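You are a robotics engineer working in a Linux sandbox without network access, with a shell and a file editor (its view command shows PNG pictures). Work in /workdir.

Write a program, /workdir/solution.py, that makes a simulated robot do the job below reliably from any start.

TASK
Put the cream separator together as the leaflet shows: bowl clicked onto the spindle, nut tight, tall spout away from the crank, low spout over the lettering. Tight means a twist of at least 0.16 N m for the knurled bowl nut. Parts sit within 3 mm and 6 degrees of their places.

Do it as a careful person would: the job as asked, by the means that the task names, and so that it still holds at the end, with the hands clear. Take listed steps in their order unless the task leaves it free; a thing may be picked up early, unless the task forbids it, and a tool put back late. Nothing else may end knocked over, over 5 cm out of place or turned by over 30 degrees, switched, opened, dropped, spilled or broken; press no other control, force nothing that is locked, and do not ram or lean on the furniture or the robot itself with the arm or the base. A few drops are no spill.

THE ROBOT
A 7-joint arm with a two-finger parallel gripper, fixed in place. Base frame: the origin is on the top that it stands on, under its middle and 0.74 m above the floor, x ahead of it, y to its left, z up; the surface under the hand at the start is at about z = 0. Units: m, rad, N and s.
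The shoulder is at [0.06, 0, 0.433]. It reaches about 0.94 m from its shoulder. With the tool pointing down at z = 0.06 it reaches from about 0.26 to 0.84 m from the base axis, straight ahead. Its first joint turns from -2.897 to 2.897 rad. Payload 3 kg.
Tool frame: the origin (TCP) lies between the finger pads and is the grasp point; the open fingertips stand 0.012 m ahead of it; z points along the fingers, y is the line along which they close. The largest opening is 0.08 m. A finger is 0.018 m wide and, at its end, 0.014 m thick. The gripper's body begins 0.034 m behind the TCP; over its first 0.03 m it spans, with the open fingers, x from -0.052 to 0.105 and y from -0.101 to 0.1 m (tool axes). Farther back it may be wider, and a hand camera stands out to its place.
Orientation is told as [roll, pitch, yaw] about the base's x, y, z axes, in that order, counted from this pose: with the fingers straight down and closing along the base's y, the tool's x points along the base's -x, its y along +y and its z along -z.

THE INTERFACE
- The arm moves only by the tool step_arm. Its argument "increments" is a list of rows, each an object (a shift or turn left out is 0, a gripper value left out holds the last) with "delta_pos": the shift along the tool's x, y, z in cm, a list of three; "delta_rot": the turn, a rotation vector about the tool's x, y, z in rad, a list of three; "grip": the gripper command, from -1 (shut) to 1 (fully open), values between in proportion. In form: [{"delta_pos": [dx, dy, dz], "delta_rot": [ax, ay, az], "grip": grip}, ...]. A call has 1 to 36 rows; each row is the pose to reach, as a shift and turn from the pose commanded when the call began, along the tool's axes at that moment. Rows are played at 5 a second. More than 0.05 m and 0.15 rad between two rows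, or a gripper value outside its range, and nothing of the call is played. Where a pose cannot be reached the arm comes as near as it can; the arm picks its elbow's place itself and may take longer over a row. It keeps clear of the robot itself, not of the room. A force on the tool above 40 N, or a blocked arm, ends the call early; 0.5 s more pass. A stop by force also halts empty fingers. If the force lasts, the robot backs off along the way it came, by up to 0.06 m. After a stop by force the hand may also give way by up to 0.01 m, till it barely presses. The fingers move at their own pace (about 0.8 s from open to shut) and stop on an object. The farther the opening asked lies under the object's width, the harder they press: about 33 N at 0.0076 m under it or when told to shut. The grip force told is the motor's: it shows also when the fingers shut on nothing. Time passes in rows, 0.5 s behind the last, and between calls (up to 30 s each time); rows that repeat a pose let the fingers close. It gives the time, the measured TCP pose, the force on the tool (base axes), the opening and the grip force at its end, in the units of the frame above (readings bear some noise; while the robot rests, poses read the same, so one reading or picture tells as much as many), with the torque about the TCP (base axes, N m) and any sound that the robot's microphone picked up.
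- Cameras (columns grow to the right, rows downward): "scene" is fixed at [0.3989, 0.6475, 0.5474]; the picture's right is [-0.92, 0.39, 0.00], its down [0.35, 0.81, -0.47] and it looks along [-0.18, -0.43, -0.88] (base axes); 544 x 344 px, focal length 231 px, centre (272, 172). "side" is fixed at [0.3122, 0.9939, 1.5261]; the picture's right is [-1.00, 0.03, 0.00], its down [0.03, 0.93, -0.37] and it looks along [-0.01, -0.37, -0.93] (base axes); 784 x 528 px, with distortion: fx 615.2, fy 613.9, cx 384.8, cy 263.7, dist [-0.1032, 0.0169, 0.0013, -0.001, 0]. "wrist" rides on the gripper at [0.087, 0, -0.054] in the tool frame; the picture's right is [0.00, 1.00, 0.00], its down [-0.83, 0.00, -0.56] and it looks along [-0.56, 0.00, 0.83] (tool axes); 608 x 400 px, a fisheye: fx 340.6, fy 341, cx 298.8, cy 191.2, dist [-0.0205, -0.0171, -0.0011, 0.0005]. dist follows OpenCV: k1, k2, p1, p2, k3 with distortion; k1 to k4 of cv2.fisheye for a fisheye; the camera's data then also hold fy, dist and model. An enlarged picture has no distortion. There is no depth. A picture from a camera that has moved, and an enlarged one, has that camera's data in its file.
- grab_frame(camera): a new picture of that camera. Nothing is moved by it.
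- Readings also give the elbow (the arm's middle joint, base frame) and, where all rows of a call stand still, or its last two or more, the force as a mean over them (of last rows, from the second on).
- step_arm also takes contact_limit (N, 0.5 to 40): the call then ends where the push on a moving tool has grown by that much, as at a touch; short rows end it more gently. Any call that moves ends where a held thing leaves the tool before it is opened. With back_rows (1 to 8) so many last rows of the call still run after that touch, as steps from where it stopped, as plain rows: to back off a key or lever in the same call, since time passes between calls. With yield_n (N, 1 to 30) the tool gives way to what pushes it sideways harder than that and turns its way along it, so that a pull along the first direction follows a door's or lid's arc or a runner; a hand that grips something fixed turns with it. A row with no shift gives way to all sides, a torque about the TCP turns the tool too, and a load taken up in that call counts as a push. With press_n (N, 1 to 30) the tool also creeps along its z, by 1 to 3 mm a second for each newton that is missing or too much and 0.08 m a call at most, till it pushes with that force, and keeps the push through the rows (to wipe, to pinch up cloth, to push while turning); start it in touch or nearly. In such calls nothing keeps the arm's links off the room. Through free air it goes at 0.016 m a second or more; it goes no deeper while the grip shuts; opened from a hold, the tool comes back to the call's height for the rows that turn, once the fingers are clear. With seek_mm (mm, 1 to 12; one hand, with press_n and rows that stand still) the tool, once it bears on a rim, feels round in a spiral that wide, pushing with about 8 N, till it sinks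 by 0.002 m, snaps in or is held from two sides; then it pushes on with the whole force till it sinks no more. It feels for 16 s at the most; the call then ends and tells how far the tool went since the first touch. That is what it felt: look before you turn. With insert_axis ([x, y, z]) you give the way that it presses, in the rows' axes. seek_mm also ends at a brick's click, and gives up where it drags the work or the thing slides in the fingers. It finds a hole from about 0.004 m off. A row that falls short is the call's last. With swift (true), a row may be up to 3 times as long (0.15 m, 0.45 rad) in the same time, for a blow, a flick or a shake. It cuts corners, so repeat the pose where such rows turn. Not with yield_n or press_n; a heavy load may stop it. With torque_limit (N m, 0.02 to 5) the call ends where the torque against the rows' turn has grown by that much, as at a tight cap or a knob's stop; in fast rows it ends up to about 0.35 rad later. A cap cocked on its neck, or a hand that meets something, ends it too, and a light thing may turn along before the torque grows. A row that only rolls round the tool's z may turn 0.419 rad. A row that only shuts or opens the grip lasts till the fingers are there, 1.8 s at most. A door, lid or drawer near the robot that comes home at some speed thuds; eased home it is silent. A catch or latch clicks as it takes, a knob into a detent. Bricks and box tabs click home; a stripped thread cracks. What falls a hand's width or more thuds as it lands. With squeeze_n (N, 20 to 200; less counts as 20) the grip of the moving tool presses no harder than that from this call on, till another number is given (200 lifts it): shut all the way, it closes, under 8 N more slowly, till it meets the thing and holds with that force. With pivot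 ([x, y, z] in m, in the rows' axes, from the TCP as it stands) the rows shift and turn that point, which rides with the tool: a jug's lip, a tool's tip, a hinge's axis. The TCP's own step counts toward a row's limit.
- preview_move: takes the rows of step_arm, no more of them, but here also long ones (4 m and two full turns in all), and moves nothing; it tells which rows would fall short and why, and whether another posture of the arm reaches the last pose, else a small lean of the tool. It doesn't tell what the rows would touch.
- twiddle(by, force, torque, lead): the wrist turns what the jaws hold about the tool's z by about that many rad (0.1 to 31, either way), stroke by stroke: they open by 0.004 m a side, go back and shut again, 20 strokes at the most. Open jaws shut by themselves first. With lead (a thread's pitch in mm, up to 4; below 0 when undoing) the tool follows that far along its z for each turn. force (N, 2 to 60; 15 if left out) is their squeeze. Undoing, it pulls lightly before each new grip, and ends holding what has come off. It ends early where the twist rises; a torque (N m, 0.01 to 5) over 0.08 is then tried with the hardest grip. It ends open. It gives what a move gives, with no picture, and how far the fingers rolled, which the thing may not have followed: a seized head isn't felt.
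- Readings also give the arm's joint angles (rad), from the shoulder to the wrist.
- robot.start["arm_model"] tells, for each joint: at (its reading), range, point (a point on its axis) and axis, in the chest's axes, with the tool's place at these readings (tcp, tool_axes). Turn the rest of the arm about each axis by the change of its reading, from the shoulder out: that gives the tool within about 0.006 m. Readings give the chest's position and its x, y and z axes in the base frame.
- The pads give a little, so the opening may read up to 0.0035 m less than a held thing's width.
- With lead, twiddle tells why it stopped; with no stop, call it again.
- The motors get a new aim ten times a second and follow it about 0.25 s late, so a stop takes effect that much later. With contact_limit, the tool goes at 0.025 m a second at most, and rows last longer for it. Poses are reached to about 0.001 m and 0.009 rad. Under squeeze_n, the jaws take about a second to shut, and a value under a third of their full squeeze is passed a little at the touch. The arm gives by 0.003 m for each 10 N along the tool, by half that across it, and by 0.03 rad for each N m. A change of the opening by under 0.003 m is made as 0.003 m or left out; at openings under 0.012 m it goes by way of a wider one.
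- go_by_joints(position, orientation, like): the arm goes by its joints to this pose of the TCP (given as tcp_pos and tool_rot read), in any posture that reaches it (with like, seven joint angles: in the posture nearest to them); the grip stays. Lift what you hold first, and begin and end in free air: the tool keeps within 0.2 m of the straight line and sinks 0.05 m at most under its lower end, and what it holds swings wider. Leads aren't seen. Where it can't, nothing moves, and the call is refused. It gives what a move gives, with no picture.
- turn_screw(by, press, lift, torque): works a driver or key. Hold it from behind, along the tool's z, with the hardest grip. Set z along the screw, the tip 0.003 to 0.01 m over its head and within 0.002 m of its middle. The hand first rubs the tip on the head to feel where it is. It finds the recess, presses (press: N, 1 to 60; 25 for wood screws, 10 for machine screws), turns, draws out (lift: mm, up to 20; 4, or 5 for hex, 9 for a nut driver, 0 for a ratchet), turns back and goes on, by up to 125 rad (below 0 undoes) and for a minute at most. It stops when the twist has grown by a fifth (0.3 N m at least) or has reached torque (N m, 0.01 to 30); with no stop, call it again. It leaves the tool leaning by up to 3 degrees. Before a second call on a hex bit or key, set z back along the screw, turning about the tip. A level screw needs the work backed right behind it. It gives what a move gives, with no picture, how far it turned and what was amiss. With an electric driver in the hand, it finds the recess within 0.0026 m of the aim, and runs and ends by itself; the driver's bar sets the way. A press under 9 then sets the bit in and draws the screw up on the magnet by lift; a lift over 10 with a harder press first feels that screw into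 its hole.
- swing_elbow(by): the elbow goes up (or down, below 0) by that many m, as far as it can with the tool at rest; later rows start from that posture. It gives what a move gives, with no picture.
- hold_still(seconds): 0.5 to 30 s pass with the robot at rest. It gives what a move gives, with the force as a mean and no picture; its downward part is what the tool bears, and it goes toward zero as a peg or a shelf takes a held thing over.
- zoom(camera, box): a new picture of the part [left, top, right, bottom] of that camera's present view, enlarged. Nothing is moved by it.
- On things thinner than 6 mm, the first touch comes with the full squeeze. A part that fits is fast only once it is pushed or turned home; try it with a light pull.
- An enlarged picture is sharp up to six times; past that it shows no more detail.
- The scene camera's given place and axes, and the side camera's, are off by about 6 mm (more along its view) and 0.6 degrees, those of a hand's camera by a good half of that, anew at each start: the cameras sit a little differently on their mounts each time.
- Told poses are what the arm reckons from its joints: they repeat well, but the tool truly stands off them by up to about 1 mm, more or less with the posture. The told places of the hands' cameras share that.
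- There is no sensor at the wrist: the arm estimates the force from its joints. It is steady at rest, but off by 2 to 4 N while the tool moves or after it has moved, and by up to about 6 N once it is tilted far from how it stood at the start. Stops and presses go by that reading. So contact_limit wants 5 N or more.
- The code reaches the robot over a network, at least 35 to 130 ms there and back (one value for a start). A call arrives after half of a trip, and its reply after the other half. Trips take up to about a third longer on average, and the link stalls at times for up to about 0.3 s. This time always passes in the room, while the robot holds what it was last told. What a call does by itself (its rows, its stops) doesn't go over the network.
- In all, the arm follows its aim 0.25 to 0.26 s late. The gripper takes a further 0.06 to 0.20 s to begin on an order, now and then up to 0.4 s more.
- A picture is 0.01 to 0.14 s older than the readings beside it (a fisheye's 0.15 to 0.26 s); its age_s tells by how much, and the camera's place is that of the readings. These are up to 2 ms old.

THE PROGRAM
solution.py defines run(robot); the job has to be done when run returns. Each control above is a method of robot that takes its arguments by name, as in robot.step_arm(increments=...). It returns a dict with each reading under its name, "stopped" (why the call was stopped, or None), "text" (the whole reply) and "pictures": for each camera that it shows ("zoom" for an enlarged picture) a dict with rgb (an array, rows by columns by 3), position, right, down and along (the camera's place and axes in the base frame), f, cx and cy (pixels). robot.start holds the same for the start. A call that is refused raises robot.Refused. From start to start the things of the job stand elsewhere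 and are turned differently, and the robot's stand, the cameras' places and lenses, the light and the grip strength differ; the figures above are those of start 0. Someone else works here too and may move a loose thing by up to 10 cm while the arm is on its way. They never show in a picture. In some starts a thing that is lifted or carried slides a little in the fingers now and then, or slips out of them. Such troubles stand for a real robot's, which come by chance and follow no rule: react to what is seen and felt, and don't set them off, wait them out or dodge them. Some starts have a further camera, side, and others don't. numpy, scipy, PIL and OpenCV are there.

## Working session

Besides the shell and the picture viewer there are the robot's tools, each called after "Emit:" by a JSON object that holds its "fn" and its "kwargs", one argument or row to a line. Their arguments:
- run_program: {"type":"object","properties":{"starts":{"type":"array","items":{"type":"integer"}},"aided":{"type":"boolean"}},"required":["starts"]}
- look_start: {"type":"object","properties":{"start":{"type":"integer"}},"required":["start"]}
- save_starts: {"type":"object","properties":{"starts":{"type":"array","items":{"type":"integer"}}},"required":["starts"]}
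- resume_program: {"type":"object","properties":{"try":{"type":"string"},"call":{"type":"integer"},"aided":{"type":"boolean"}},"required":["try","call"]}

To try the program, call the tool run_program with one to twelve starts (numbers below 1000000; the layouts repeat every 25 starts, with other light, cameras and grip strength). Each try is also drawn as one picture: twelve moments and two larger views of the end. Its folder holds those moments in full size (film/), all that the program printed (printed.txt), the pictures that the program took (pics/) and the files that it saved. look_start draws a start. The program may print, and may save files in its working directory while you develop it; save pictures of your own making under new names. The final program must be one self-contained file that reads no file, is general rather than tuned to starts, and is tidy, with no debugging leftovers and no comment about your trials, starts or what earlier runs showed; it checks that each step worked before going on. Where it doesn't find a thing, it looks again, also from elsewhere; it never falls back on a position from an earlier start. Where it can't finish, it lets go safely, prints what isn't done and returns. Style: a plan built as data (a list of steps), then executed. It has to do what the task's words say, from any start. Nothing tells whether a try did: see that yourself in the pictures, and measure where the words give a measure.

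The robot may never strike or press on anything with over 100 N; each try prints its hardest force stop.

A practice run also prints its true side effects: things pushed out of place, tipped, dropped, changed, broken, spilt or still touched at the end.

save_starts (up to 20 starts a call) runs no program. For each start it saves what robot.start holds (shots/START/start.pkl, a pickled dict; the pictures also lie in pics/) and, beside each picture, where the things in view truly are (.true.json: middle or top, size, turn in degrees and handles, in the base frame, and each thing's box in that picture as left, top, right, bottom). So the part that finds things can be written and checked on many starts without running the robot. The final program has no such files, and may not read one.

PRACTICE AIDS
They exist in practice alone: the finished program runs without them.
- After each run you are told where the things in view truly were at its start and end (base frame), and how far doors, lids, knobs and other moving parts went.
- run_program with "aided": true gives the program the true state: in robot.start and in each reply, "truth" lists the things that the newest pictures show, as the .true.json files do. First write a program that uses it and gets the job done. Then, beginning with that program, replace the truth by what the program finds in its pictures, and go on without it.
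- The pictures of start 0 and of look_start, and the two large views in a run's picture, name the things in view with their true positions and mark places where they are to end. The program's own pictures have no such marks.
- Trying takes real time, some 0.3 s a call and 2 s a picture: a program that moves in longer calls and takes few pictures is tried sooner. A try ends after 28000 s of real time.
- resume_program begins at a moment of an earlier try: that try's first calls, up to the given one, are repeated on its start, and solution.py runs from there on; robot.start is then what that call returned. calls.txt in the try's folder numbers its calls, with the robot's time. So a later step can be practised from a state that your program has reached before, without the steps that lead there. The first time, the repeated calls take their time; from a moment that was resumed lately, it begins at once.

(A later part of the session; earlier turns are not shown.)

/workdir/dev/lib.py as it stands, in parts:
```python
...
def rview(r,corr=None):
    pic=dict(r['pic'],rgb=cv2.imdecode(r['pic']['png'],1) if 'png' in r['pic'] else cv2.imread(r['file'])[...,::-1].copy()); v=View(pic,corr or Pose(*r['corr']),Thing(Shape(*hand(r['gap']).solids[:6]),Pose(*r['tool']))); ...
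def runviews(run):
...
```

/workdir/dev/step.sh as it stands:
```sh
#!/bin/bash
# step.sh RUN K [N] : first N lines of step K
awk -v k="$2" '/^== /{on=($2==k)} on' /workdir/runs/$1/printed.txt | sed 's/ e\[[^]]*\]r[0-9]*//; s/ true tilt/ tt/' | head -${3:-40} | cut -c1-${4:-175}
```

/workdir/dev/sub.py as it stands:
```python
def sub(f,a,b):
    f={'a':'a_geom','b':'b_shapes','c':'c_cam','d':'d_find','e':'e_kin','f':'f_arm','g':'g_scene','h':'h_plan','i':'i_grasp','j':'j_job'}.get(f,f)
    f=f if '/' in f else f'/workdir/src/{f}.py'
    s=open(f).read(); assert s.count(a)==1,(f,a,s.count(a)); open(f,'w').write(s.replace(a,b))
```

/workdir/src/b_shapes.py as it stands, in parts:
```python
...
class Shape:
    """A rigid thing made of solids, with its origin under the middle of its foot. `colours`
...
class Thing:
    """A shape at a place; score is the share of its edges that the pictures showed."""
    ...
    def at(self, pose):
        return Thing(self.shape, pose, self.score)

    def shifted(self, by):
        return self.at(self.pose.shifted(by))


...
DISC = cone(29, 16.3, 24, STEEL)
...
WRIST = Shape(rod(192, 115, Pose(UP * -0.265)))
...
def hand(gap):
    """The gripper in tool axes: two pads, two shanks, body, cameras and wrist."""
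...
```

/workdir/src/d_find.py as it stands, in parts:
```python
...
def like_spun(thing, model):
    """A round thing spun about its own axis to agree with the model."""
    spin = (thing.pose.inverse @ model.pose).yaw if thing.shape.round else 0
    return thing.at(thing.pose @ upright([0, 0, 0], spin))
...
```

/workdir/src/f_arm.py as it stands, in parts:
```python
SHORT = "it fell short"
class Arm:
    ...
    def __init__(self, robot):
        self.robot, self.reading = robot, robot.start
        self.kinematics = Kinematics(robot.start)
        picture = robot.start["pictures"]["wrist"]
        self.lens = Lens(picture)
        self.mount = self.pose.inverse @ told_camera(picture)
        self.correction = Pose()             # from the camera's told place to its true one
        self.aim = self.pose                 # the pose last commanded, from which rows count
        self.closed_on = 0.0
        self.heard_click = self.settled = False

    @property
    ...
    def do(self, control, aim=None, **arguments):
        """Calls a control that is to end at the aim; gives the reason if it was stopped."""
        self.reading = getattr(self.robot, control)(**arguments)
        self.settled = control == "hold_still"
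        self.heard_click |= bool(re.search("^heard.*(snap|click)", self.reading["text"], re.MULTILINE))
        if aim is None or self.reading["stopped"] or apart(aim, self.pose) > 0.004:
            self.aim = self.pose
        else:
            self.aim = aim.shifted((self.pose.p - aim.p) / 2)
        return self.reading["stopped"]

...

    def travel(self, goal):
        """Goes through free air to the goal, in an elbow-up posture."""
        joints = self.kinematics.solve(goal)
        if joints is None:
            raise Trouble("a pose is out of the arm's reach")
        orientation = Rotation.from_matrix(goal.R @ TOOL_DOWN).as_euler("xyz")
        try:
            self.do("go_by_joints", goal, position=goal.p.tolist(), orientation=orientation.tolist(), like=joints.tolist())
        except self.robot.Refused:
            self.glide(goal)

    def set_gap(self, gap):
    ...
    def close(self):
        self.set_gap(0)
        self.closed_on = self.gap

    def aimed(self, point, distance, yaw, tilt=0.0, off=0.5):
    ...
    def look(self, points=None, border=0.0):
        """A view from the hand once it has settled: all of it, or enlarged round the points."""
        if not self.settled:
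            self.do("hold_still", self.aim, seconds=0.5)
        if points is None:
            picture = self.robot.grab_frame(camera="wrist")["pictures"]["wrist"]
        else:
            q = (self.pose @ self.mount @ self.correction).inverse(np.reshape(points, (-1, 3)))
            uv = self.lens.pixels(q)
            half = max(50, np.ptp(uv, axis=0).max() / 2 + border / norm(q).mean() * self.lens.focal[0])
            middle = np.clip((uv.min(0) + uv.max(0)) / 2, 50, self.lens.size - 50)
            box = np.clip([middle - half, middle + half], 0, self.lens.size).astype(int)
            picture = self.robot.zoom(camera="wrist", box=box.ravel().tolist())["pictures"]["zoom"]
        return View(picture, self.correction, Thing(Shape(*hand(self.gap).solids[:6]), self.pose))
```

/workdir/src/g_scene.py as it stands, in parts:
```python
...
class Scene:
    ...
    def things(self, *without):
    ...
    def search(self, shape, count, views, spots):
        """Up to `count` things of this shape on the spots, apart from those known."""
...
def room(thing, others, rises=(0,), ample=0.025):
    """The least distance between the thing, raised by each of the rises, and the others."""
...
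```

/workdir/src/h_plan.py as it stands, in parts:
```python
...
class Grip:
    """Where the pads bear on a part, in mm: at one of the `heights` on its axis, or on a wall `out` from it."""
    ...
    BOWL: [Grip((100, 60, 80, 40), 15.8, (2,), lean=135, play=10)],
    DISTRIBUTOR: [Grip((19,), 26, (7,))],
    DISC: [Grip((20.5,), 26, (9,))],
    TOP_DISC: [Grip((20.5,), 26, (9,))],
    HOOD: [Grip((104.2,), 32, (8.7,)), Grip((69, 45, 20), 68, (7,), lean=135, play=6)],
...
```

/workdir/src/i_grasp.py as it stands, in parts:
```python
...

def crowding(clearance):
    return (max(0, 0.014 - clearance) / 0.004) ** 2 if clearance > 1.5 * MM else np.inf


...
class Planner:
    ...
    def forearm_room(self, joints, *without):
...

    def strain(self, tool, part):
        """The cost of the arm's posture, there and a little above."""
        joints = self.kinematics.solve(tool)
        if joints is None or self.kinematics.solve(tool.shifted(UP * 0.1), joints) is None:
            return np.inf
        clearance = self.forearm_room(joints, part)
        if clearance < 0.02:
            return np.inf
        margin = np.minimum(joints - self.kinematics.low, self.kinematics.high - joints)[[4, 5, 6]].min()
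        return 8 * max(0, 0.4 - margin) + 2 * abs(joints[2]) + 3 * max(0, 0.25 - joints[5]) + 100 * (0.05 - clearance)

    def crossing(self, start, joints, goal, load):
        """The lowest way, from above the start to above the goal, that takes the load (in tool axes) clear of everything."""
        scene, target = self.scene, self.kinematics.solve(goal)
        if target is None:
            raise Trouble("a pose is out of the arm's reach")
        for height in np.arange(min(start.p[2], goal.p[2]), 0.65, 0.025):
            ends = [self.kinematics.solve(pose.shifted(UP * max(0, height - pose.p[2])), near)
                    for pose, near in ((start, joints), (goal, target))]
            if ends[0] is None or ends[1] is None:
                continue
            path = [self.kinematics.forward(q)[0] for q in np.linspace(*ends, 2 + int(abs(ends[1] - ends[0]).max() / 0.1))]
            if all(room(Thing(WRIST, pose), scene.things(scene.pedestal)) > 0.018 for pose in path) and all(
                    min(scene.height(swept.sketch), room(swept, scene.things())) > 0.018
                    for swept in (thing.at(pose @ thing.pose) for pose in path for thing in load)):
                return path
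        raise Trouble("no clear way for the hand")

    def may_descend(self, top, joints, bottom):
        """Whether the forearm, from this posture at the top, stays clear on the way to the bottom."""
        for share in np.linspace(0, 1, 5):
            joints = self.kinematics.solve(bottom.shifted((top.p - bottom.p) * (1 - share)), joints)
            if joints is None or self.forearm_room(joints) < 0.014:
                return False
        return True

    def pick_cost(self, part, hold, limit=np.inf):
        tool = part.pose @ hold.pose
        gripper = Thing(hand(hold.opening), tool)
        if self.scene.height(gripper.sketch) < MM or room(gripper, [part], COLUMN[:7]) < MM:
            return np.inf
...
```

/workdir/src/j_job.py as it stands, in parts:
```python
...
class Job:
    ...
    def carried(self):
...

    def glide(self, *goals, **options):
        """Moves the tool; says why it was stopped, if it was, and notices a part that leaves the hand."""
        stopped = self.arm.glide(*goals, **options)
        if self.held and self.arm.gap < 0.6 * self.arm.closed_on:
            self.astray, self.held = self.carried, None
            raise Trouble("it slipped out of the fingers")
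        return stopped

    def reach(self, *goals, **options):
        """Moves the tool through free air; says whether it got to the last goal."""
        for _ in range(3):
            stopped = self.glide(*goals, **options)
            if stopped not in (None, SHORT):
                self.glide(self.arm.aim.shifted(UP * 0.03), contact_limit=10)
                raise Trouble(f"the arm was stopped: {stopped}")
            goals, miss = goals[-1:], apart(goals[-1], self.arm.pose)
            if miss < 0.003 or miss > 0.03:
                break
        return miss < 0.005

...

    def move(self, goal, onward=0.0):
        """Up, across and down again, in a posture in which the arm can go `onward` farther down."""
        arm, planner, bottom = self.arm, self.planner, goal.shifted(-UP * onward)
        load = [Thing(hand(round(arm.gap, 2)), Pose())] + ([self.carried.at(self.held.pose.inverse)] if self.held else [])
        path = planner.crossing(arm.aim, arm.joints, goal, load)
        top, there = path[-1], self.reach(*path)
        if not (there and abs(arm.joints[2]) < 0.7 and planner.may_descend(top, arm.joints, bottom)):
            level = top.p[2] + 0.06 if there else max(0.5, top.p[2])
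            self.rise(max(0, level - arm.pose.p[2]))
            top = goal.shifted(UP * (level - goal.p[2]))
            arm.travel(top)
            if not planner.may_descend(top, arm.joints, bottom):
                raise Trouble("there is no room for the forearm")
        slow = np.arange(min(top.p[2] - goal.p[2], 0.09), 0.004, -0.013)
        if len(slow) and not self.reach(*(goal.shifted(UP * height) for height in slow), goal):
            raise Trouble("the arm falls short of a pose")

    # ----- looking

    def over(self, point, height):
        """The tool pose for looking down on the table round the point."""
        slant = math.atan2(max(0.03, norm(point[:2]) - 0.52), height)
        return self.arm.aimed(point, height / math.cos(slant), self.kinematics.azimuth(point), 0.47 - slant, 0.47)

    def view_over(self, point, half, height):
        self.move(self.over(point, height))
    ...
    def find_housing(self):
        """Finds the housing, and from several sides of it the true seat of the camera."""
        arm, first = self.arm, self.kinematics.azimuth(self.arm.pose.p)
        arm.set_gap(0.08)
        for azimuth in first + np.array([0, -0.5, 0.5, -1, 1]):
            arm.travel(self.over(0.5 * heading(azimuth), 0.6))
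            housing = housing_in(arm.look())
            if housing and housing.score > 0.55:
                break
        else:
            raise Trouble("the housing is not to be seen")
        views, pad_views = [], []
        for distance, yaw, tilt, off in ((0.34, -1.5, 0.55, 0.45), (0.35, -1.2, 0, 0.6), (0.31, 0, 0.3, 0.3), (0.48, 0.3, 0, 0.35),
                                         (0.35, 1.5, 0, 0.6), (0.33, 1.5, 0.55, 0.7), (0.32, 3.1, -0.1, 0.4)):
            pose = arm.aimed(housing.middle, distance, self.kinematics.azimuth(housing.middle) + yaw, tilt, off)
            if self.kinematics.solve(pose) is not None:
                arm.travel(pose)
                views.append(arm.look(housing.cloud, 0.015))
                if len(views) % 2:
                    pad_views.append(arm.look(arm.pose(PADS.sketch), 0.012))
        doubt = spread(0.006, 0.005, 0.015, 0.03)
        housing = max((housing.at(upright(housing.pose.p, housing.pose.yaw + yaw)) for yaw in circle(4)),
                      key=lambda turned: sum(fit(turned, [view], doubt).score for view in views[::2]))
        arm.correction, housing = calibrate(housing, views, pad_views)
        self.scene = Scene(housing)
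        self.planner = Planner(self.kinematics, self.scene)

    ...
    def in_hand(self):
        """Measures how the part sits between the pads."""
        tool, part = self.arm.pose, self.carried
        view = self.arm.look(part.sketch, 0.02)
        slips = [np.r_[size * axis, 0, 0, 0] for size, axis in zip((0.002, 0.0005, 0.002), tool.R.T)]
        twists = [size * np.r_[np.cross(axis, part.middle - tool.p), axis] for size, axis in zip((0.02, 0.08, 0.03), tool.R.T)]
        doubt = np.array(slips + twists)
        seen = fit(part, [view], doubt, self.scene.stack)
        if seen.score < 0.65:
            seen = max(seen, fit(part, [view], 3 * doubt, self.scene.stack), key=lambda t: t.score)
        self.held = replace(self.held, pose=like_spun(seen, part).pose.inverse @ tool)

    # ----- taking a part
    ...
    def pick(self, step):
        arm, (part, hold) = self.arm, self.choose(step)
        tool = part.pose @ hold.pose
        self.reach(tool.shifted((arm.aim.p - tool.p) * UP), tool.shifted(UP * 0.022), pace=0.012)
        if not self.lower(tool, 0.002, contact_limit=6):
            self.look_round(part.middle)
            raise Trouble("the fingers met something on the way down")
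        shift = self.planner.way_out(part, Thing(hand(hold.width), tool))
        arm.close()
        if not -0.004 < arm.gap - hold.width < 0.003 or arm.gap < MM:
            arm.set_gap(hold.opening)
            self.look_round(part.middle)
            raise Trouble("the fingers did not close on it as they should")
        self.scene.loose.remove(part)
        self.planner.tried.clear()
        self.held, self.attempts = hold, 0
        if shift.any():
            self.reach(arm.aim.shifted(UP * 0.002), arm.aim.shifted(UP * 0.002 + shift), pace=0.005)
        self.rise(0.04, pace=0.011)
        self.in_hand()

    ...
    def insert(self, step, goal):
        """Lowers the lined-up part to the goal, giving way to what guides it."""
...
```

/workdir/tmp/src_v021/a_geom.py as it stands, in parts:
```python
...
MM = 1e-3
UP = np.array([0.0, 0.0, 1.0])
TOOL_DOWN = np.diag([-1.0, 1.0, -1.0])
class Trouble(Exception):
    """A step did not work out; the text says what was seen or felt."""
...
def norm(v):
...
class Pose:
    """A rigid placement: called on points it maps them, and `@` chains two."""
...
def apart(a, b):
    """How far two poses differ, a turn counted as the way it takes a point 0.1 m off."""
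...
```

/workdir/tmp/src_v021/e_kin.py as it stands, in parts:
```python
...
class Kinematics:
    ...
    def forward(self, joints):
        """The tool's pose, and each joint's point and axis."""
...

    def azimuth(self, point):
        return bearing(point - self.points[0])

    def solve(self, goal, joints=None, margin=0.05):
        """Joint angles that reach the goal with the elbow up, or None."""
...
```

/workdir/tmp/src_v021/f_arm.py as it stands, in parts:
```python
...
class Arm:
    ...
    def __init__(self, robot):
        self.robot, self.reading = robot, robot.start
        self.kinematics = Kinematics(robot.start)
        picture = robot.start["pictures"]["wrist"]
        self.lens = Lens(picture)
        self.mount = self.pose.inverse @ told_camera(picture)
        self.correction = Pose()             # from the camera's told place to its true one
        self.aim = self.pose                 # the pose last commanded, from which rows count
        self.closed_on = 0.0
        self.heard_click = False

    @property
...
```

View /workdir/tmp/a.jpg

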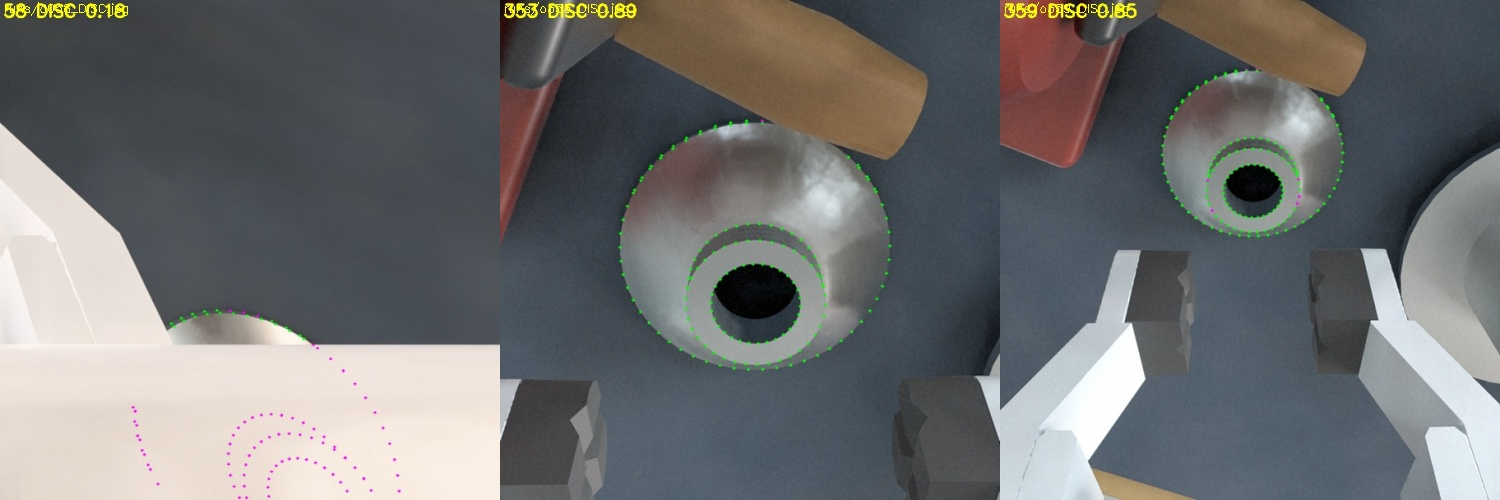

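```bash
cd /workdir && for n in 89 159 229; do grep -B6 -A3 "#$n step" runs/022_start1/printed.txt | sed 's/ true tilt/ tt/' | grep -v "step1 *t.* g4[12]\.\|^--" | cut -c1-150 | tail -8; echo; done; cat > tmp/s13.py <<'EOF'
import re,glob
for f in sorted(glob.glob('/workdir/runs/02[12]_*/printed.txt')):
    L=open(f).read().split('\n'); out=[]; step=''
    for i,l in enumerate(L):
        if l.startswith('=='): step=l
        if "{'contact_limit': 6}" in l and ' disc ' in step and 'top' not in step:
            z=float(re.search(r' p\[\S+ \S+ (\S+)\]',l)[1]); m=re.search(r'F\[\S+ \S+ (\S+)\] g(\S+)/',L[i+1]); out.append(f"{z:.1f}:{m[1]}:{m[2]}{'!' if 'limit' in L[i+1] else ''}")
    if out: print(f.split('/')[-2],*out)
EOF
python3 tmp/s13.py
```

```text
    #84 step8  t156.3 p[-457.4 -7.2 68.9] e[0.7 1.5 -1.3]r16 j-0.12,-0.03 F[0.2 0.6 1.7] g42.3/0 
  inspect@86: DISTRIBUTOR [-452.5 -7.6 -3.2] tilt 15.3 yaw -177 s0.86 err [-0.2 -0.7 0.2] tt 15 moved [0.9 -0.6 -0.8]
    #87 step4  t159.1 p[-457.2 -8.0 44.5] e[0.0 2.0 -0.6]r10 j-0.10,-0.02 F[-0.3 0.9 1.2] g42.3/0 
    #88 step1 {'contact_limit': 6} t160.6 p[-457.1 -7.2 21.3] e[-0.6 1.4 -1.5]r10 j-0.10,-0.02 F[0.3 -1.0 1.8] g42.3/0 
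    #89 step1  t161.7 p[-457.4 -7.2 22.3] e[0.0 0.0 0.0]r0 j-0.10,-0.02 F[-1.3 -0.6 5.2] g24.9/43 stopped in row 1: the force on the tool passed its l
    #90 step4  t163.1 p[-457.4 -7.7 61.6] e[0.3 0.3 -0.7]r2 j-0.10,-0.04 F[0.6 0.8 -0.4] g24.9/43 
  in_hand@92: DISTRIBUTOR [-452.1 -6.5 36.6] tilt 15.9 yaw -175 s0.81 err [-0.1 -0.1 -0.0] tt 16 moved [0.1 -0.1 0.2]
    #93 step18  t168.6 p[-64.3 -54.0 255.9] e[0.4 0.9 -0.7]r2 j0.29,-0.10 F[2.3 1.4 -1.3] g24.9/43 

    #154 step8  t263.2 p[83.1 -180.3 69.0] e[-1.1 -4.2 -8.8]r68 j0.17,-0.59 F[-0.1 0.9 0.7] g42.3/0 
  inspect@156: DISC [81.5 -180.1 0.3] tilt 0.1 yaw -111 s0.86 err [0.3 -0.3 0.2] tt 0 moved [0.3 0.6 0.1]
    #157 step3  t265.7 p[84.0 -180.9 51.9] e[-2.4 -4.3 -8.2]r73 j0.15,-0.60 F[-0.7 0.6 1.5] g42.3/0 
    #158 step1 {'contact_limit': 6} t267.1 p[83.3 -181.5 28.9] e[-2.9 -4.9 -9.0]r74 j0.11,-0.60 F[-0.6 -0.8 2.5] g42.3/0 
    #159 step1  t268.0 p[83.2 -181.2 30.1] e[0.0 0.0 0.0]r0 j0.11,-0.60 F[0.8 0.3 3.5] g23.2/43 stopped in row 1: the force on the tool passed its lim
    #160 step4  t269.3 p[83.2 -181.3 69.0] e[0.0 0.1 -1.1]r2 j0.15,-0.56 F[-0.1 1.6 0.1] g23.2/43 
  in_hand@162: DISC [81.5 -181.0 38.8] tilt 0.2 yaw -110 s0.78 err [0.9 -0.6 -0.4] tt 0 moved [0.1 0.8 -1.1]
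    #163 step11  t273.6 p[1.2 -0.1 275.1] e[-0.3 0.2 -0.5]r7 j0.26,-0.10 F[-0.2 1.0 1.2] g23.2/42 

    #224 step10  t368.5 p[127.7 109.3 70.2] e[-4.5 -1.1 4.6]r38 j-0.09,-0.22 F[0.0 1.6 2.8] g41.8/0 
  inspect@226: DISC [127.2 110.6 -1.2] tilt 0.2 yaw 151 s0.81 err [0.7 0.2 -1.3] tt 0 moved [-0.0 1.0 -1.8]
    #227 step3  t370.9 p[129.0 109.3 50.4] e[-5.2 -1.7 4.4]r39 j-0.09,-0.23 F[-0.1 -0.9 -0.1] g41.8/0 
    #228 step1 {'contact_limit': 6} t372.4 p[129.4 109.3 27.5] e[-6.1 -1.9 3.7]r39 j-0.10,-0.24 F[0.3 1.4 2.2] g41.8/0 
    #229 step1  t373.3 p[129.5 108.9 29.2] e[0.0 0.0 0.0]r0 j-0.10,-0.23 F[0.1 -0.3 0.8] g24.4/43 stopped in row 1: the force on the tool passed its l
    #230 step4  t374.7 p[129.8 108.4 68.5] e[0.1 0.5 -0.7]r3 j-0.07,-0.25 F[0.5 1.7 -2.4] g24.4/43 
  in_hand@232: DISC [126.3 110.1 38.8] tilt 0.2 yaw 150 s0.75 err [0.7 0.0 -0.3] tt 0 moved [0.7 -1.4 -0.5]
    #233 step18  t380.2 p[87.5 58.1 268.7] e[0.8 0.1 -0.9]r7 j-0.05,0.12 F[-1.7 -1.7 -0.1] g24.4/43 

021_start1 30.0:3.8:24.6 30.0:5.5:24.6 30.0:3.5:24.4 30.2:1.4:23.2 30.5:3.4:23.2 31.3:2.1:23.2
021_start2 29.8:1.9:23.4 30.8:-0.8:24.6 29.7:2.8:23.4 29.9:0.1:23.1 30.1:-1.6:23.1 29.5:0.0:24.0
021_start7 29.9:1.0:23.3 29.2:2.3:25.1 29.5:0.0:23.3 30.0:0.1:24.4 30.7:0.3:23.3 30.9:0.9:24.4
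022_start0 29.3:2.1:23.1 29.6:0.4:25.0 29.7:0.8:23.4 29.2:0.0:24.7 29.1:0.0:24.7 28.0:1.2:23.4 28.0:2.4:25.0
022_start1 29.2:2.4:24.4 29.6:2.1:24.4 28.9:3.5:23.2! 28.5:3.9:23.2 29.3:3.3:24.6 27.5:0.8:24.4!
022_start14 29.6:1.5:24.8 30.3:1.0:24.2 30.5:0.7:23.6 30.2:0.2:24.0 29.6:4.5:23.4 30.3:0.5:24.4 30.1:0.8:23.6
022_start16 29.2:2.8:24.3 29.8:2.5:23.9 29.0:3.2:23.6 27.4:2.3:24.3 30.0:2.1:24.3 29.0:5.0:24.3
022_start3 30.0:2.8:23.5 29.7:4.1:24.6 29.3:2.6:24.2 29.3:2.6:25.1 30.0:0.9:23.5 29.2:0.2:23.5!
022_start8 30.0:-0.9:23.5 29.2:-1.7:25.0 30.1:-1.1:24.5 29.6:-1.0:23.5 30.2:2.2:23.5 29.7:-0.9:23.5
022_start9 29.8:2.0:24.6 30.2:2.0:24.9 31.0:2.9:24.6 30.0:1.9:24.9 30.1:1.8:23.8 29.3:8.5:24.6
```

```bash
cd /workdir && dev/step.sh 022_start9 7 22 230 | grep -v inspect; dev/step.sh 022_start14 9 24 230 | grep -v inspect | tail -16; dev/step.sh 022_start16 9 30 230| grep -v inspect | tail -17
```

```text
== 7 disc 6 after call 272 real 1070s
  any_grasp (2.4s): DISC hold z29 open 42 lean 15 tool tilt 16
    #273 step1  t441.7 p[0.9 -0.9 247.5] j0.08,0.05 F[-2.2 1.4 0.4] g41.8/0 
    #274 step17  t445.9 p[-51.6 120.1 344.8] j-0.86,-1.09 F[-0.2 0.4 2.5] g41.8/0 
    #275 step2  t446.8 p[-52.6 119.5 404.1] j-0.67,-0.90 F[-2.0 1.1 2.3] g41.8/0 
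    #276 go_b0  t449.0 p[-51.1 120.4 404.6] j0.04,-0.24 F[-1.3 0.1 2.8] g41.8/0 
disc 6: there is no room for the forearm
  any_grasp (2.3s): DISC hold z30 open 42 lean 0 tool tilt 1
    #277 step1  t452.0 p[-51.0 120.6 404.7] j0.04,-0.24 F[-1.2 -0.4 2.6] g41.8/0 
disc 6: no clear way for the hand
  any_grasp (2.1s): DISC hold z29 open 42 lean 15 tool tilt 16
    #278 step1  t455.2 p[-51.0 120.6 404.7] j0.04,-0.24 F[-1.3 -0.3 2.6] g41.8/0 
    #279 step17  t459.3 p[-51.4 120.6 144.2] j0.36,-1.75 F[0.2 2.4 0.0] g41.8/0 
    #280 step7  t461.2 p[-51.0 121.0 69.0] j0.38,-2.17 F[-1.4 0.5 -0.1] g41.8/0 
    #283 step3  t463.6 p[-50.7 120.2 51.8] j0.36,-2.20 F[-1.0 0.1 2.1] g41.8/0 
    #284 step1 {'contact_limit': 6} t465.0 p[-51.1 120.9 29.3] j0.36,-2.26 F[1.1 -0.4 2.1] g41.8/0 
    #285 step1  t466.7 p[-51.1 120.8 30.1] j0.36,-2.26 F[1.8 -1.7 8.5] g24.6/42 
    #286 step4  t468.0 p[-51.0 121.2 70.1] j0.37,-2.15 F[-0.6 1.2 0.5] g24.6/42 
  in_hand@288: DISC [-52.7 118.5 40.4] tilt 0.0 yaw 71 s0.86 err [-0.1 -0.7 -0.2] tt 0 moved [0.7 -0.4 -0.5]
    #289 step18  t473.0 p[-51.5 121.0 280.8] j-2.12,-2.85 F[0.6 1.1 -0.1] g24.6/42 out of reach, approached as far as the arm can: row 6 (row 6: joint 5, 6 at its end (1 is at the shoulder); short by 0.025 m and 0.0 rad)
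    #290 step6  t473.7 p[-51.5 120.8 280.7] j-2.12,-2.85 F[0.6 1.0 -0.2] g24.6/43 out of reach, approached as far as the arm can: row 1 (row 1: joint 5, 6 at its end (1 is at the shoulder); short by 0.034 m and 0.0 rad)
  any_grasp (0.4s): HOOD hold z113 open 48 lean 15 tool tilt 15
    #292 step1  t438.3 p[-146.5 162.9 411.8] j0.05,-0.08 F[1.5 -0.6 1.2] g47.6/0 
hood: no clear way for the hand
  any_grasp (0.7s): HOOD hold z113 open 48 lean 15 tool tilt 24
    #293 step1  t440.0 p[-146.5 162.9 411.8] j0.05,-0.08 F[1.6 -0.7 1.0] g47.6/0 
    #294 step18  t444.2 p[-127.9 96.7 216.5] j-0.31,1.41 F[0.2 -0.2 1.5] g47.6/0 
    #295 step8  t446.4 p[-150.0 166.4 152.7] j-0.31,1.86 F[0.9 -0.6 0.0] g47.6/0 
    #298 step3  t448.9 p[-150.5 165.6 129.7] j-0.31,2.00 F[1.2 -1.3 -0.2] g47.6/0 
    #299 step1 {'contact_limit': 6} t450.3 p[-150.4 165.5 108.2] j-0.32,2.10 F[1.6 -0.8 1.9] g47.6/0 
    #300 step1  t452.0 p[-150.4 165.6 108.2] j-0.32,2.10 F[1.5 -0.6 1.6] g31.6/30 
    #301 step4  t453.3 p[-150.5 165.2 148.2] j-0.30,1.90 F[0.9 -1.0 -1.6] g31.6/30 
  in_hand@303: HOOD [-147.9 135.6 39.5] tilt 15.2 yaw 90 s0.80 err [0.1 -0.5 1.0] tt 15 moved [-1.0 0.0 -0.2]
    #304 step18  t461.1 p[-120.8 -49.1 374.9] j-1.22,2.10 F[-0.3 -0.3 -1.1] g31.6/30 
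    #305 step18  t463.3 p[-52.9 -60.5 400.2] j-1.39,2.85 F[0.4 -1.7 -0.8] g31.6/30 out of reach, approached as far as the arm can: row 7 (row 7: joint 5, 6 at its end (1 is at the shoulder); short by 0.005 m and 0.052 rad)
    #306 step3  t464.0 p[-52.9 -60.5 401.0] j-1.39,2.85 F[0.2 -1.7 -1.1] g31.6/30 out of reach, approached as far as the arm can: row 1 (row 1: joint 5, 6 at its end (1 is at the shoulder); short by 0.029 m and 0.0 rad)
    #308 step10  t464.9 p[-52.5 -59.4 401.1] j-1.39,2.85 F[0.2 -1.8 -1.3] g31.6/30 out of reach, approached as far as the arm can: row 1 (row 1: joint 5, 6 at its end (1 is at the shoulder); short by 0.012 m and 0.122 rad)
    #386 step14  t658.9 p[-187.9 121.0 197.1] j-1.14,-0.94 F[-2.2 -0.6 0.3] g47.5/0 out of reach, approached as far as the arm can: row 11 (row 11: the arm would meet the robot's body; short by 0.006 m and 0.0 rad)
hood: the arm falls short of a pose
  any_grasp (0.3s): HOOD hold z113 open 48 lean 0 tool tilt 0
    #387 step1  t660.0 p[-188.1 121.0 197.0] j-1.14,-0.94 F[-1.6 -0.2 0.6] g47.5/0 
    #388 step18  t664.1 p[-227.1 136.5 162.5] j-1.01,-0.97 F[-1.2 -0.1 2.6] g47.5/0 
    #389 step6  t665.6 p[-208.8 132.2 152.8] j-0.98,-0.65 F[0.1 0.3 1.4] g47.5/0 out of reach, approached as far as the arm can: row 4 (row 4: joint 4 at its end (1 is at the shoulder); short by 0.008 m and 0.052 rad)
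    #390 step9  t668.0 p[-211.4 132.2 490.3] j-0.48,-0.47 F[-0.6 1.2 0.4] g47.5/0 
    #391 step1  t668.7 p[-209.2 131.4 490.2] j-0.47,-0.47 F[1.6 -0.2 3.5] g47.5/0 
    #392 go_b0  t670.6 p[-187.9 121.5 490.2] j0.04,0.02 F[-2.1 -1.2 1.8] g47.5/0 
    #393 step14  t674.1 p[-187.4 121.7 204.6] j-1.13,-0.95 F[-1.9 -0.7 2.7] g47.5/0 out of reach, approached as far as the arm can: row 11 (row 11: the arm would meet the robot's body; short by 0.013 m and 0.0 rad)
hood: the arm falls short of a pose
  any_grasp (0.3s): HOOD hold z113 open 48 lean 0 tool tilt 0
    #394 step1  t675.1 p[-187.4 121.7 204.6] j-1.13,-0.95 F[-1.8 -0.6 2.6] g47.5/0 
    #395 step18  t679.3 p[-234.6 137.1 166.1] j-0.88,-1.02 F[0.2 2.4 1.5] g47.5/0 
    #396 step6  t680.7 p[-207.7 132.2 153.1] j-0.83,-0.69 F[-1.5 0.9 3.1] g47.5/0 out of reach, approached as far as the arm can: row 4 (row 4: joint 4 at its end (1 is at the shoulder); short by 0.004 m and 0.035 rad)
    #397 step9  t683.0 p[-208.3 132.3 491.0] j-0.48,-0.49 F[-0.6 -1.3 1.9] g47.5/0 
    #398 go_b0  t685.0 p[-187.7 121.5 490.0] j0.04,0.02 F[-0.8 -1.3 2.1] g47.5/0 
```

```bash
cd /workdir
python3 - <<'EOF'
import sys,re; sys.path.insert(0,'dev')
from sub import sub
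sub('a',"import re\n","import re\nimport time\n")
sub('f','''        if not self.settled:
            self.do("hold_still", self.aim, seconds=0.5)
''','''        time.sleep(max(0.0, self.settled - time.monotonic()))
''')
sub('f','''        self.settled = control == "hold_still"
''','')
sub('f','''        self.heard_click = self.settled = False
''','''        self.heard_click = False
''')
sub('f','''        time.sleep(max(0.0, self.settled - time.monotonic()))
''','''        time.sleep(0.4)
''')
sub('f',"Thing(Shape(*hand(self.gap).solids[:6]), self.pose))","Thing(Shape(*hand(self.gap).solids[:7]), self.pose))")
sub('f','''    def travel(self, goal):
        """Goes through free air to the goal, in an elbow-up posture."""
        joints = self.kinematics.solve(goal)
        if joints is None:
            raise Trouble("a pose is out of the arm's reach")
        orientation = Rotation.from_matrix(goal.R @ TOOL_DOWN).as_euler("xyz")
        try:
            self.do("go_by_joints", goal, position=goal.p.tolist(), orientation=orientation.tolist(), like=joints.tolist())
        except self.robot.Refused:
            self.glide(goal)
''','''    def swing_to(self, joints):
        """Goes through free air to that posture, or at least to its pose."""
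        goal = self.kinematics.forward(joints)[0]
        orientation = Rotation.from_matrix(goal.R @ TOOL_DOWN).as_euler("xyz")
        try:
            return self.do("go_by_joints", goal, position=goal.p.tolist(), orientation=orientation.tolist(), like=joints.tolist())
        except self.robot.Refused:
            return self.glide(goal)

    def travel(self, goal):
        """Goes to a pose high above everything; says whether it is within reach."""
        joints = self.kinematics.solve(goal)
        return joints is not None and not self.swing_to(joints)
''')
sub('f','''        self.set_gap(0)
        self.closed_on = self.gap
''','''        if self.set_gap(0):
            self.glide(self.aim.shifted(UP * MM))
            self.set_gap(0)
        self.closed_on = self.gap

    @property
    def gripping(self):
        return self.gap > max(MM, 0.6 * self.closed_on) and self.reading["finger_force"] > 3
''')
sub('e','''    def azimuth(self, point):''','''    def cramp(self, joints):
        """Above zero where the elbow is nearly folded or the wrist nearly straight: there the arm, left to itself, writhes."""
        return max(0, joints[3] - self.high[3] + 0.22) + max(0, 0.25 - joints[5]) + max(0, abs(joints[2]) - 0.9)

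    def azimuth(self, point):''')
s=open('src/i_grasp.py').read()
a=s.index('    def strain('); b=s.index('    def may_descend(')
s=s[:a]+'''    def strain(self, tool, part):
        """The cost of the arm's posture, there and a little above."""
        postures = [self.kinematics.solve(tool)]
        while postures[-1] is not None and len(postures) < 3:
            postures.append(self.kinematics.solve(tool.shifted(UP * 0.05 * len(postures)), postures[-1]))
        if postures[-1] is None:
            return np.inf
        joints, clearance = postures[0], self.forearm_room(postures[0], part)
        if clearance < 0.02:
            return np.inf
        margin = np.minimum(joints - self.kinematics.low, self.kinematics.high - joints)[[4, 5, 6]].min()
        return 8 * max(0, 0.4 - margin) + 2 * abs(joints[2]) + 10 * max(map(self.kinematics.cramp, postures)) + 100 * (0.05 - clearance)

    def is_clear(self, first, last, load, by_joints):
        """Whether arm and load (in tool axes) keep clear of everything between two postures."""
        scene = self.scene
        for joints in between(first, last, 0.1):
            pose = self.kinematics.forward(joints)[0]
            arm = self.forearm_room(joints) if by_joints else room(Thing(WRIST, pose), scene.things(scene.pedestal))
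            if arm < 0.018 or any(min(scene.height(swept.sketch), room(swept, scene.things())) < 0.018
                                  for swept in (thing.at(pose @ thing.pose) for thing in load)):
                return False
        return True

    def route(self, start, joints, goal, load, by_joints):
        """The postures straight up from the start and from the goal, as far as the lowest clear way between them."""
        columns = [joints], [self.kinematics.solve(goal)]
        if columns[1][0] is None:
            raise Trouble("a pose is out of the arm's reach")
        for height in np.arange(min(start.p[2], goal.p[2]), 0.66, 0.025):
            for pose, column in zip((start, goal), columns):
                higher = self.kinematics.solve(pose.shifted(UP * (height - pose.p[2])), column[-1]) if height > pose.p[2] else None
                if higher is not None and self.forearm_room(higher) > 0.01 and (
                        abs(higher - column[-1]).max() < 0.3 or self.is_clear(column[-1], higher, load, True)):
                    column.append(higher)
            if self.is_clear(columns[0][-1], columns[1][-1], load, by_joints):
                return columns
        return None

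'''+s[b:]
s=s.replace('''def crowding(''','''def between(first, last, step):
    return np.linspace(first, last, 2 + int(abs(last - first).max() / step))


def waypoints(postures, step=0.3):
    """Few postures along the given ones, the first left out and none farther than a step from the one before."""
    fine = [joints for first, last in zip(postures, postures[1:]) for joints in between(first, last, 0.1)[1:]]
    kept = [postures[0]]
    for joints, following in zip(fine, fine[1:] + [np.inf]):
        if abs(following - kept[-1]).max() > step:
            kept.append(joints)
    return kept[1:]


def crowding(''')
open('src/i_grasp.py','w').write(s)
s=open('src/j_job.py').read()
a=s.index('    def glide('); b=s.index('    def reach(')
s=s[:a]+'''    def check_hold(self):
        if self.held and not self.arm.gripping:
            self.astray, self.held = self.carried, None
            raise Trouble("it slipped out of the fingers")

    def glide(self, *goals, **options):
        """Moves the tool; says why it was stopped, if it was."""
        stopped = self.arm.glide(*goals, **options)
        self.check_hold()
        return stopped

'''+s[b:]
a=s.index('    def move('); b=s.index('    # ----- looking')
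s=s[:a]+'''    def cross(self, goal, by_joints):
        """Goes up and across to above the goal; says whether it got there."""
        arm, kinematics = self.arm, self.kinematics
        load = [Thing(hand(round(arm.gap, 2)), Pose())] + ([self.carried.at(self.held.pose.inverse)] if self.held else [])
        up, down = self.planner.route(arm.aim, arm.joints, goal, load, by_joints) or (None, None)
        if not up or not by_joints and any(map(kinematics.cramp, up + down)):
            return False
        if not by_joints:
            return self.reach(*(kinematics.forward(joints)[0] for joints in between(up[-1], down[-1], 0.1)))
        for joints in waypoints(up) + waypoints([up[-1], down[-1]], 0.6) + waypoints(down[:0:-1] or down):
            stopped = arm.swing_to(joints)
            self.check_hold()
            if stopped not in (None, SHORT):
                raise Trouble(f"the arm was stopped: {stopped}")
        return norm((arm.pose.p - goal.p)[:2]) < 0.01

    def move(self, goal, onward=0.0):
        """Up, across and down again, in a posture in which the arm can go `onward` farther down."""
        arm, bottom = self.arm, goal.shifted(-UP * onward)
        if not any(self.cross(goal, by_joints) and self.planner.may_descend(arm.pose, arm.joints, bottom)
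                   for by_joints in (False, True)):
            raise Trouble("there is no clear way for the arm")
        slow = np.arange(min(arm.aim.p[2] - goal.p[2], 0.09), 0.004, -0.013)
        if apart(arm.aim, goal) > 0.002 and not self.reach(*(goal.shifted(UP * height) for height in slow), goal):
            raise Trouble("the arm falls short of a pose")

'''+s[b:]
open('src/j_job.py','w').write(s)
sub('j','''            if self.kinematics.solve(pose) is not None:
                arm.travel(pose)
''','''            if arm.travel(pose):
''')
sub('j',"if not -0.004 < arm.gap - hold.width < 0.003 or arm.gap < MM:","if not (arm.gripping and -0.004 < arm.gap - hold.width < 0.003):")
sub('j','''        self.held = replace(self.held, pose=like_spun(seen, part).pose.inverse @ tool)
''','''        if seen.score > 0.35:
            self.held = replace(self.held, pose=like_spun(seen, part).pose.inverse @ tool)
''')
sub('h',"Grip((19,), 26, (7,))","Grip((19.5,), 26, (8,))")
sub('h',"    DISC: [Grip((20.5,), 26, (9,))]","    DISC: [Grip((21.5,), 26, (9.2,))]")
sub('h',"TOP_DISC: [Grip((20.5,), 26, (9,))]","TOP_DISC: [Grip((22,), 26, (9,))]")
EOF
sed -i 's/solids\[:6\]),Pose(\*r/solids[:7]),Pose(*r/' dev/lib.py
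dev/step.sh 022_start8 11 60 200 | sed -n '/yield_n/,$p' | grep -v "^     [A-Z]" | head -24; dev/step.sh 022_start1 12 40 200 | grep -B7 -A1 "^low spout" | cut -c1-160
```

```text
    #438 step18 {'yield_n': 3, 'contact_limit': 10} t1057.2 p[30.2 -37.1 263.1] j0.59,0.53 F[-1.0 0.3 -1.5] g3.2/34 
    #439 step18 {'yield_n': 3, 'contact_limit': 10} t1061.3 p[30.2 -37.8 209.3] j0.61,0.49 F[-1.5 0.5 -0.9] g3.2/33 
    #440 step3 {'yield_n': 3, 'contact_limit': 10} t1062.5 p[29.9 -38.1 208.3] j0.61,0.49 F[-1.6 -1.9 -2.0] g3.2/35 stopped in row 3: touch
    #441 step3 {'yield_n': 3, 'contact_limit': 10} t1063.8 p[29.8 -37.6 202.3] j0.61,0.48 F[-1.1 0.4 -1.4] g3.2/34 stopped in row 3: touch
    #442 step1  t1065.3 p[29.9 -37.9 202.4] j0.61,0.48 F[-2.5 0.5 -0.2] g10.2/0 
    #443 step4  t1066.7 p[30.3 -37.7 257.6] j0.59,0.53 F[-2.0 -0.7 0.1] g10.2/0 
    #444 step1  t1068.1 p[30.2 -37.8 257.4] j0.59,0.53 F[-2.2 -0.8 -0.1] g70.6/0 
    #445 step15  t1071.7 p[12.8 -28.5 380.9] j0.47,0.14 F[-1.5 1.2 -1.3] g70.6/0 
  spin@447: TALL_SPOUT [0.8 0.1 117.9] tilt 0.8 yaw -175 s0.87 err [-0.4 -0.4 -1.1] tt 0 was 0 off
    #448 step7  t1076.0 p[-13.6 30.9 328.3] j0.39,0.34 F[-0.3 -0.5 -2.5] g70.6/0 
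  spin@450: TALL_SPOUT [-0.4 0.2 117.9] tilt 0.2 yaw -175 s0.84 err [-0.1 -0.9 -0.6] tt 0 was -0 off
    #451 step12  t1082.0 p[-33.6 0.2 327.7] j0.08,0.06 F[-1.6 -0.1 -2.2] g70.6/0 
  spin@453: TALL_SPOUT [-0.3 -0.3 117.8] tilt 0.1 yaw -175 s0.85 err [0.2 -0.6 -0.7] tt 0 was 0 off
tall spout: it does not sit right
  any_grasp (1.0s): None
    #454 step1  t1087.9 p[-33.6 0.3 327.6] j0.09,0.07 F[-1.3 0.0 -2.3] g80.1/0 
    #455 step15  t1091.5 p[12.0 -29.5 380.5] j0.39,0.10 F[0.3 1.5 -1.0] g80.1/0 
  inspect@457: TALL_SPOUT [1.2 0.3 117.7] tilt 1.0 yaw -175 s0.85 err [-0.6 -0.2 -1.3] tt 0 moved [-0.8 0.3 -0.1]
  any_grasp (1.0s): None
  any_grasp (1.0s): None
  any_grasp (0.9s): CHAMBER hold z32 open 74 lean 15 tool tilt 15
    #458 step1  t1096.7 p[12.3 -29.4 380.4] j0.38,0.10 F[0.1 1.5 -1.3] g74.0/0 
    #459 step17  t1100.8 p[155.5 23.9 134.0] j0.53,-0.82 F[1.3 0.8 -1.3] g74.0/0 
    #460 step5  t1102.4 p[155.6 22.4 84.2] j0.41,-1.02 F[-0.9 1.4 -2.9] g74.0/0 
    #397 step1  t832.5 p[-335.8 -60.6 37.1] j-0.05,0.52 F[1.4 -1.9 2.2] g20.0/0 
    #398 step1  t833.3 p[-335.9 -60.3 66.8] j-0.12,0.54 F[-0.2 -2.3 0.3] g20.0/0 
    #399 step1  t834.6 p[-335.3 -60.6 67.0] j-0.12,0.54 F[-0.6 -1.8 1.0] g80.0/0 
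    #400 step15  t838.2 p[-305.3 -72.3 367.8] j-0.34,-0.01 F[-1.2 -1.6 0.1] g80.0/0 
    #403 step6  t841.6 p[-310.7 -11.0 268.9] j-0.38,-0.01 F[-0.1 -0.6 1.3] g80.0/0 
  spin@405: LOW_SPOUT [-292.3 12.9 0.0] tilt 0.4 yaw 179 s0.81 err [-0.5 0.1 -0.5] tt 0 was 0 off
  look_round (12.3s): LOW_SPOUT [-292.3 12.9 0.0] tilt 0.4 yaw 179 s0.81 err [-0.5 0.1 -0.5] tt 0
low spout: the fingers did not close on it as they should
  any_grasp (0.3s): LOW_SPOUT hold z37 open 20 lean 0 tool tilt 0
--
    #424 step1  t871.4 p[15.3 -45.9 290.8] j0.13,0.05 F[0.7 -0.2 0.3] g70.5/0 
    #425 step18  t875.6 p[7.7 -29.0 437.3] j0.35,0.12 F[-0.2 -0.8 -1.9] g70.5/0 
  spin@427: LOW_SPOUT [1.6 -0.6 198.0] tilt 0.3 yaw -85 s0.75 err [-0.2 -0.5 -0.8] tt 0 was -0 off
    #428 step7  t879.7 p[-8.2 32.4 385.1] j0.28,0.25 F[0.4 0.5 1.8] g70.5/0 
  spin@430: LOW_SPOUT [1.2 -0.6 197.7] tilt 0.3 yaw -85 s0.80 err [0.1 -0.8 -1.0] tt 0 was 0 off
    #431 step13  t885.8 p[-32.7 5.0 384.2] j-0.04,-0.03 F[-0.5 -2.3 -0.2] g70.5/0 
  spin@433: LOW_SPOUT [1.3 -0.8 197.7] tilt 0.2 yaw -85 s0.81 err [0.1 -0.6 -1.0] tt 0 was -0 off
low spout: it does not sit right
```

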